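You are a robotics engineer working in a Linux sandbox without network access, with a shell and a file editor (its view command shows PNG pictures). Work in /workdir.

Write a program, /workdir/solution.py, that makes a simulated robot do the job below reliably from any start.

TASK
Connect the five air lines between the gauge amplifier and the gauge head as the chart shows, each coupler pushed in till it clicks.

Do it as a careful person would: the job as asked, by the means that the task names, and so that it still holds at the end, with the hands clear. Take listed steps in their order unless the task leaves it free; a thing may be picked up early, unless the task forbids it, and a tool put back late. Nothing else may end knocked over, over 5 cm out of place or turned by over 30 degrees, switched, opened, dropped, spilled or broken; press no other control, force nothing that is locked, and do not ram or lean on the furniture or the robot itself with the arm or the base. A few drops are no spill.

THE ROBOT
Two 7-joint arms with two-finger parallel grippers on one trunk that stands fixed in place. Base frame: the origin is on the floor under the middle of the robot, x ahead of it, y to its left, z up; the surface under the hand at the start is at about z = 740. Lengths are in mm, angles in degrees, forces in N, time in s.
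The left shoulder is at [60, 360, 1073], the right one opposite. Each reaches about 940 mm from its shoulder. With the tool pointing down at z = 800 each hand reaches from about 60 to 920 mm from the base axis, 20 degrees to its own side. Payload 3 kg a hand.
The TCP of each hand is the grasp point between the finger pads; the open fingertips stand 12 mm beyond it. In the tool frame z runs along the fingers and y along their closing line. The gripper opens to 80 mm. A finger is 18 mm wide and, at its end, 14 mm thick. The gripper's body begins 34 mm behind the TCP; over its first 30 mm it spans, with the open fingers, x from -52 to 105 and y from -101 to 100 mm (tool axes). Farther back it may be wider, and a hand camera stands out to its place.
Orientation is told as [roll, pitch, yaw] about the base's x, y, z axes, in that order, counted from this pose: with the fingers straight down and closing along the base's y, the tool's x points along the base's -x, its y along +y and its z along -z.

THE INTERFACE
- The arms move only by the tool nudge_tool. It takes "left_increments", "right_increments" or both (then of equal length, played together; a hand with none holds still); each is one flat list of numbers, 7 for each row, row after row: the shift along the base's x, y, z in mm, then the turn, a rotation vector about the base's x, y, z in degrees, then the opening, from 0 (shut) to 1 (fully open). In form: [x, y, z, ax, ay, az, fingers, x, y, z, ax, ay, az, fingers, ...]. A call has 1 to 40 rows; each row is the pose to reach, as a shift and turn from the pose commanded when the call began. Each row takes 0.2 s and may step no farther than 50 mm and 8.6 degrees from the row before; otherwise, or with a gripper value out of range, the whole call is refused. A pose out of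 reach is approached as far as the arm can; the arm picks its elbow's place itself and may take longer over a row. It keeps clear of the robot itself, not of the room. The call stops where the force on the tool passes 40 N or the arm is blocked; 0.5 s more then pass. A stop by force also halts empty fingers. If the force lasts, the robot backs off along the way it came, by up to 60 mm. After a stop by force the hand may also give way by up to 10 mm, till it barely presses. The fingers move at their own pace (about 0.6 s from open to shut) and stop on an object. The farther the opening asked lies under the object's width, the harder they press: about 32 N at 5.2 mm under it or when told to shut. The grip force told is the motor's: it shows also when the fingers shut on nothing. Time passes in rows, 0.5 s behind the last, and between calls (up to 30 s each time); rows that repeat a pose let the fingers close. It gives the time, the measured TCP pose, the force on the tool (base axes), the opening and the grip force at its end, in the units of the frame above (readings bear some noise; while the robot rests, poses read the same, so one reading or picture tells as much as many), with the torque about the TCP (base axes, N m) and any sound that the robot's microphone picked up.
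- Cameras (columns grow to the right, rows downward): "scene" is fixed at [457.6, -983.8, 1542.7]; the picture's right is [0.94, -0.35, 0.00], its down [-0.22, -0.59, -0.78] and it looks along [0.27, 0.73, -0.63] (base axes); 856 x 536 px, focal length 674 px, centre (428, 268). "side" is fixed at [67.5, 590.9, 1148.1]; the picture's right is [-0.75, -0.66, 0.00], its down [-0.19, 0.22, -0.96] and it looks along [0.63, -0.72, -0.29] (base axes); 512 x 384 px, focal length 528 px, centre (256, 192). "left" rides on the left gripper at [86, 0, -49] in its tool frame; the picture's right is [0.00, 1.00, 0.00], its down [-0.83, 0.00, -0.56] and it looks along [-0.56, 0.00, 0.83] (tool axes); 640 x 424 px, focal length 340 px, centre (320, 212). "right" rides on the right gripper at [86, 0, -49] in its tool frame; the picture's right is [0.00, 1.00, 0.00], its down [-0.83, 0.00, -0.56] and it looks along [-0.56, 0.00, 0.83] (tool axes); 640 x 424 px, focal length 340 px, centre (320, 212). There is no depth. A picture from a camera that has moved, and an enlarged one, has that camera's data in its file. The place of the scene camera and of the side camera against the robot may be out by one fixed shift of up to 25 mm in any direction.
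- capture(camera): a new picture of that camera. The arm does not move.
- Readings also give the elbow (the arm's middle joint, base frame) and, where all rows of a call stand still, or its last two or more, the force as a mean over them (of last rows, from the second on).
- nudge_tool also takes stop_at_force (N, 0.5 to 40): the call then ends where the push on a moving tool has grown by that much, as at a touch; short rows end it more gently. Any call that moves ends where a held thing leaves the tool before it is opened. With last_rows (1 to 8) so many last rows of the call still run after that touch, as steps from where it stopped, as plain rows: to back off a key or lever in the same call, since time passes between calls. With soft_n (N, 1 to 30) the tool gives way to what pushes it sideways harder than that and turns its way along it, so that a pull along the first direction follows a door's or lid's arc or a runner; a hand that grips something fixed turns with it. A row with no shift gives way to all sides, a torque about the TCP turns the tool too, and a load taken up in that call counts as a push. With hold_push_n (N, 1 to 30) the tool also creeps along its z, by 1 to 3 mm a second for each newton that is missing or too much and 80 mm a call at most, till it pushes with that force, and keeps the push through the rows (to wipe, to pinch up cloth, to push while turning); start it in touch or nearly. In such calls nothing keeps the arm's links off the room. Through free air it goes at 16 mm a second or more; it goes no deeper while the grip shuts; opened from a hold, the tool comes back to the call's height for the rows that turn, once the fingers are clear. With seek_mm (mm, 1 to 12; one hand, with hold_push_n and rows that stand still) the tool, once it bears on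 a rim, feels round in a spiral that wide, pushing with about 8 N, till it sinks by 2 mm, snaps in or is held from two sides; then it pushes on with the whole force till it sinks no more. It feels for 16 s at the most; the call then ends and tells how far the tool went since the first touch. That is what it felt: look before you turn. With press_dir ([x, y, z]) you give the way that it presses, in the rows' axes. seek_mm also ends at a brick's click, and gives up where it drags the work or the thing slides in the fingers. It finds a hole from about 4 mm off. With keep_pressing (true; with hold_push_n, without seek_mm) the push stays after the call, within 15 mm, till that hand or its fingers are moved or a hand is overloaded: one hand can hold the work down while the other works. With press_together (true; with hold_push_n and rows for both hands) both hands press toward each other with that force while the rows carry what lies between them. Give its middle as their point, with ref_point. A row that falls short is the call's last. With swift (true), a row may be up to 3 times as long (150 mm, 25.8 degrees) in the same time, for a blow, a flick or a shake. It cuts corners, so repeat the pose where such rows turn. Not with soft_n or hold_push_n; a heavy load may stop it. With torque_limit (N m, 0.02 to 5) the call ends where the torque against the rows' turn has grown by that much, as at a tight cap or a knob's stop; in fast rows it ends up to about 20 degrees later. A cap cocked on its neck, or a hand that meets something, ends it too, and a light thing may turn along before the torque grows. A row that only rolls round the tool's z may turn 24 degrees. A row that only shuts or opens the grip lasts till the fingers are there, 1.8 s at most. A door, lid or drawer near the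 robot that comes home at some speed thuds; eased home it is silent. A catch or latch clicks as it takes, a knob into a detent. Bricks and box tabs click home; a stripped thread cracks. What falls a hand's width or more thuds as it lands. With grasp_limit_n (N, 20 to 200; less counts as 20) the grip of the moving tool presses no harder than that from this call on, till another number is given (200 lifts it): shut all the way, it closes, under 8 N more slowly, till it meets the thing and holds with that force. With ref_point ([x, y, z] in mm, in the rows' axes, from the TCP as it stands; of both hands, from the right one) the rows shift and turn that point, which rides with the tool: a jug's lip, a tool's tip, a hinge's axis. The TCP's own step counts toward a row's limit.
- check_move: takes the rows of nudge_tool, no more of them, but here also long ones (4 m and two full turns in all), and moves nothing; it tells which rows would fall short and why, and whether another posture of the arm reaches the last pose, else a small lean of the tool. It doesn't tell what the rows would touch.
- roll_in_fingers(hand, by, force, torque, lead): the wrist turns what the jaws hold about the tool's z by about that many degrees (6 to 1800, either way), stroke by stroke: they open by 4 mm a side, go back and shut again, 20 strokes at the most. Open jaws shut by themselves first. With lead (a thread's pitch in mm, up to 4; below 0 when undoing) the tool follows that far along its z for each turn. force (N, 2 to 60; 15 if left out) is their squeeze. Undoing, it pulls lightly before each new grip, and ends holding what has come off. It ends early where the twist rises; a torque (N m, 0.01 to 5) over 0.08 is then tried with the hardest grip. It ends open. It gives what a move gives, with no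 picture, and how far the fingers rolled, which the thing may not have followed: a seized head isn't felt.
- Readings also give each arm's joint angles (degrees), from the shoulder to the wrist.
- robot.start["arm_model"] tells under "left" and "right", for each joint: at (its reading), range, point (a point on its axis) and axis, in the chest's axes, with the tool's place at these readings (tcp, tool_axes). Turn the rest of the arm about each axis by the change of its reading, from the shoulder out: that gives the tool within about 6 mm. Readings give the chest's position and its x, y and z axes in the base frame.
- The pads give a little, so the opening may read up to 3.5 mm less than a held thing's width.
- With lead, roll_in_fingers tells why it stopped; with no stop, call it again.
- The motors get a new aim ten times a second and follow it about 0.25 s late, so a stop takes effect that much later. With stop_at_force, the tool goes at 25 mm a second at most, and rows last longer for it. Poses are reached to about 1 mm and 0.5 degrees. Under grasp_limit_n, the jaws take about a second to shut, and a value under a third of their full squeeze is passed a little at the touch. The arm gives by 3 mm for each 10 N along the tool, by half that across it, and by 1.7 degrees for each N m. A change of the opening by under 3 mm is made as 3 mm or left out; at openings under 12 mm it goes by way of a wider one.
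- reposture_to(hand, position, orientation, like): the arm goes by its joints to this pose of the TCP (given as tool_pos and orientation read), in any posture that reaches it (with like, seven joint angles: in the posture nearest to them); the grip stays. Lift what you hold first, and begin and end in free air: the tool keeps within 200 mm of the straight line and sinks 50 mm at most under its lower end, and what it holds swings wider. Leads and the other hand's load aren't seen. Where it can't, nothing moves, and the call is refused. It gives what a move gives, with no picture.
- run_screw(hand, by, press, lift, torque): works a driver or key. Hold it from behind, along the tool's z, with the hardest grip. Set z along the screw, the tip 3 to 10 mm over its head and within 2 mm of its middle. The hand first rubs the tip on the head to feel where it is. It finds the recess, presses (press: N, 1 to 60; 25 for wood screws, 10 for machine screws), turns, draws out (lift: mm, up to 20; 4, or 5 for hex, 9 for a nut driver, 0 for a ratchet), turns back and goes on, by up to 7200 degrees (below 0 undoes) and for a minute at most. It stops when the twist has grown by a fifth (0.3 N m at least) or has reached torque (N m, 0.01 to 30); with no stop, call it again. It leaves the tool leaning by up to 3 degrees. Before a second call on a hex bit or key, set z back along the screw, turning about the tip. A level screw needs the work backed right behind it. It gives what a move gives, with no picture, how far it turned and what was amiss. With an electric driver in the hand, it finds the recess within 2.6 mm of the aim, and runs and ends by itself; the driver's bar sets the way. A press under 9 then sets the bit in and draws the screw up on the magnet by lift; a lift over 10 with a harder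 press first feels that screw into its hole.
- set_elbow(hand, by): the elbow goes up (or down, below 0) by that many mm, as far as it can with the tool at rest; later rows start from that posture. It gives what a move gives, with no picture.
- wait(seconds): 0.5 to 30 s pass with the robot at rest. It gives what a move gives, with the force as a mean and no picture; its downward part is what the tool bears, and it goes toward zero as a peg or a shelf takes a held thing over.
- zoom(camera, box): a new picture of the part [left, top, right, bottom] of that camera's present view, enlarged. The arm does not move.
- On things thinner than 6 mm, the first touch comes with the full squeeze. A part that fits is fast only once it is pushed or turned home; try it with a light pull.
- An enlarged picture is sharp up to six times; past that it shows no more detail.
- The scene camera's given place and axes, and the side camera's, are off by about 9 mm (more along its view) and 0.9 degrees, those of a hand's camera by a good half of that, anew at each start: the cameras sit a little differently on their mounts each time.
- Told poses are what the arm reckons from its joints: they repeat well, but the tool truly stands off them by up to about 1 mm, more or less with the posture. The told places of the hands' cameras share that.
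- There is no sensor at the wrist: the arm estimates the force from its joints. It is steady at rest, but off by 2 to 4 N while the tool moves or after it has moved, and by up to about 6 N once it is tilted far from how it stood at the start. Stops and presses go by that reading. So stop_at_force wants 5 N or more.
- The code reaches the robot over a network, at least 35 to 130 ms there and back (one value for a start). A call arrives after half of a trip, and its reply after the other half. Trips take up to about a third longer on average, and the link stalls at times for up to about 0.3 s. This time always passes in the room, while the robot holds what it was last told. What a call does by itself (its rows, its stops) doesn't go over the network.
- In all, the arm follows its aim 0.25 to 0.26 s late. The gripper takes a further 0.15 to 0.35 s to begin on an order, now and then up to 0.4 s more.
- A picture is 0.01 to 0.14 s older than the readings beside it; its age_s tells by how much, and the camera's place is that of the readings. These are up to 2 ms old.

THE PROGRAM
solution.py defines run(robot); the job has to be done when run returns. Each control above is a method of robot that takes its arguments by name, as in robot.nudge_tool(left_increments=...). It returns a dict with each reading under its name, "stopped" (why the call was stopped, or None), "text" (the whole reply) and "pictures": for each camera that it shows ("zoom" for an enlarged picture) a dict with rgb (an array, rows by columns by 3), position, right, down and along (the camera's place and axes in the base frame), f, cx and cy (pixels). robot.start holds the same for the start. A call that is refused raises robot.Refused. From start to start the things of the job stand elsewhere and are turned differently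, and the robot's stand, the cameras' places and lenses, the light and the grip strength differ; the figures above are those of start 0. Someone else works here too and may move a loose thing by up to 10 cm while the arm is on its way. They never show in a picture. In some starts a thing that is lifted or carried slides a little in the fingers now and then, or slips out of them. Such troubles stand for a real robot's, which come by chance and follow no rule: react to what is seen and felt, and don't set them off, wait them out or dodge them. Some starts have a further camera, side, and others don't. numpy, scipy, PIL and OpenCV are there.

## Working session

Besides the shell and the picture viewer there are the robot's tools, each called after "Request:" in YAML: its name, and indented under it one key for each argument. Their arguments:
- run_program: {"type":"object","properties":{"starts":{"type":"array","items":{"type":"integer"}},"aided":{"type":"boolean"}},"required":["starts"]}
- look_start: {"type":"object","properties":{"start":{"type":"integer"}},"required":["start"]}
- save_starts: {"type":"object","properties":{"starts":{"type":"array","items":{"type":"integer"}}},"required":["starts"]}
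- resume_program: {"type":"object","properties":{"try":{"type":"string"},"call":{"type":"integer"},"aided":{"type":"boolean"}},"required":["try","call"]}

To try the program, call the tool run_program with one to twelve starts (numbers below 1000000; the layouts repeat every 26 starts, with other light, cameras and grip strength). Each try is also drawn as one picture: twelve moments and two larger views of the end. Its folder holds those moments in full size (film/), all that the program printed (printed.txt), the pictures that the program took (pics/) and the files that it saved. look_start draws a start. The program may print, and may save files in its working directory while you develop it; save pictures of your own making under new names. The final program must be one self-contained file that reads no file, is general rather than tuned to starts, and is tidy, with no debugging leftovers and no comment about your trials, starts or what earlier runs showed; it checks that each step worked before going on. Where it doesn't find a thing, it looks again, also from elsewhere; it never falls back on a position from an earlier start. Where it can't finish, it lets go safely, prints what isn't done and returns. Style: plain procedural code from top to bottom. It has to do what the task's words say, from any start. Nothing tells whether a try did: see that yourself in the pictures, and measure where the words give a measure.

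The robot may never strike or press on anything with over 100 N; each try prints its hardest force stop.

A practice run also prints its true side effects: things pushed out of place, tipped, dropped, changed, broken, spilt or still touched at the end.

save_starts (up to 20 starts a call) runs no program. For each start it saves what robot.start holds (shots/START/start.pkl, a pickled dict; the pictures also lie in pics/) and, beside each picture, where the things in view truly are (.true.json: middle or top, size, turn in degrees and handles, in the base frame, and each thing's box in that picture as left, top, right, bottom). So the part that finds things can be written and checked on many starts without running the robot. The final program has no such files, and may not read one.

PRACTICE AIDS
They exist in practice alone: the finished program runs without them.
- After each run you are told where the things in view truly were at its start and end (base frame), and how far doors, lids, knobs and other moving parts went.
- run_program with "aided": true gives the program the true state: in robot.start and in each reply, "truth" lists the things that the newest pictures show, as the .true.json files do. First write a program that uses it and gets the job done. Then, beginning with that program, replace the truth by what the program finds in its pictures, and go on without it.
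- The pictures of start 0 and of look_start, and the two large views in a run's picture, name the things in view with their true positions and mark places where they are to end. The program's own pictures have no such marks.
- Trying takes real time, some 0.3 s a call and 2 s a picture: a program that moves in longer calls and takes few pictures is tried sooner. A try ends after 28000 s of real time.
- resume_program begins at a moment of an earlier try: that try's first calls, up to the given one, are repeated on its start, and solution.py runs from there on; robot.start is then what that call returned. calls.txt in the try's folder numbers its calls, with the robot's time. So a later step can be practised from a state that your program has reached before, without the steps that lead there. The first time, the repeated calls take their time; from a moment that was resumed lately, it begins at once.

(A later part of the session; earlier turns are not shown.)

View /workdir/runs/036_start233/film.png

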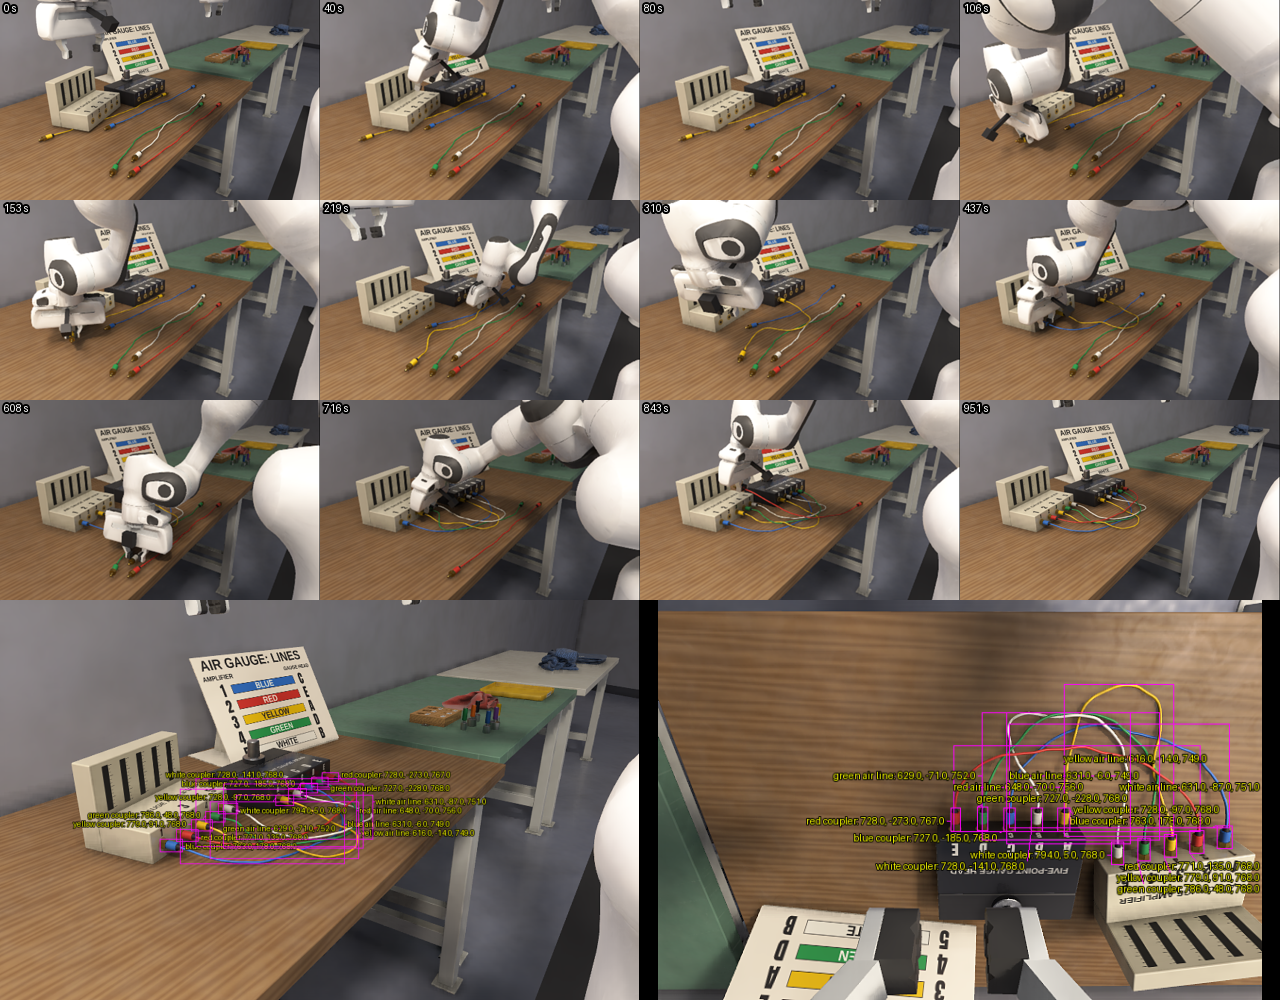

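```bash
cd /workdir && ls runs/036_start232/film && python3 - <<'E'
import glob
from PIL import Image
fs=sorted(glob.glob('runs/036_start232/film/*.png')+glob.glob('runs/036_start232/film/*.jpg'))
a=Image.open(fs[0]).convert('RGB'); same=[f for f in fs if Image.open(f).size==a.size]
b=Image.open(same[min(11,len(same)-1)]).convert('RGB'); print(fs[0],same[min(11,len(same)-1)],a.size)
o=Image.new('RGB',(a.width*2,a.height)); o.paste(a,(0,0)); o.paste(b,(a.width,0)); o.save('dev/v/first_last_232.png')
E
```

```text
00_0s.png
01_26s.png
02_64s.png
03_96s.png
04_131s.png
05_164s.png
06_233s.png
07_294s.png
08_367s.png
09_466s.png
10_614s.png
11_734s.png
runs/036_start232/film/00_0s.png runs/036_start232/film/11_734s.png (640, 400)
```

View /workdir/dev/v/first_last_232.png

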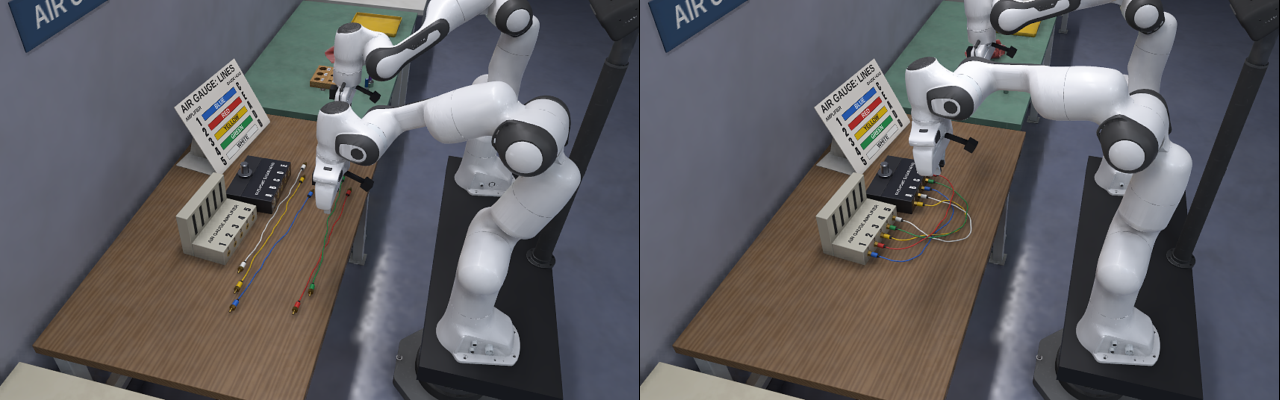

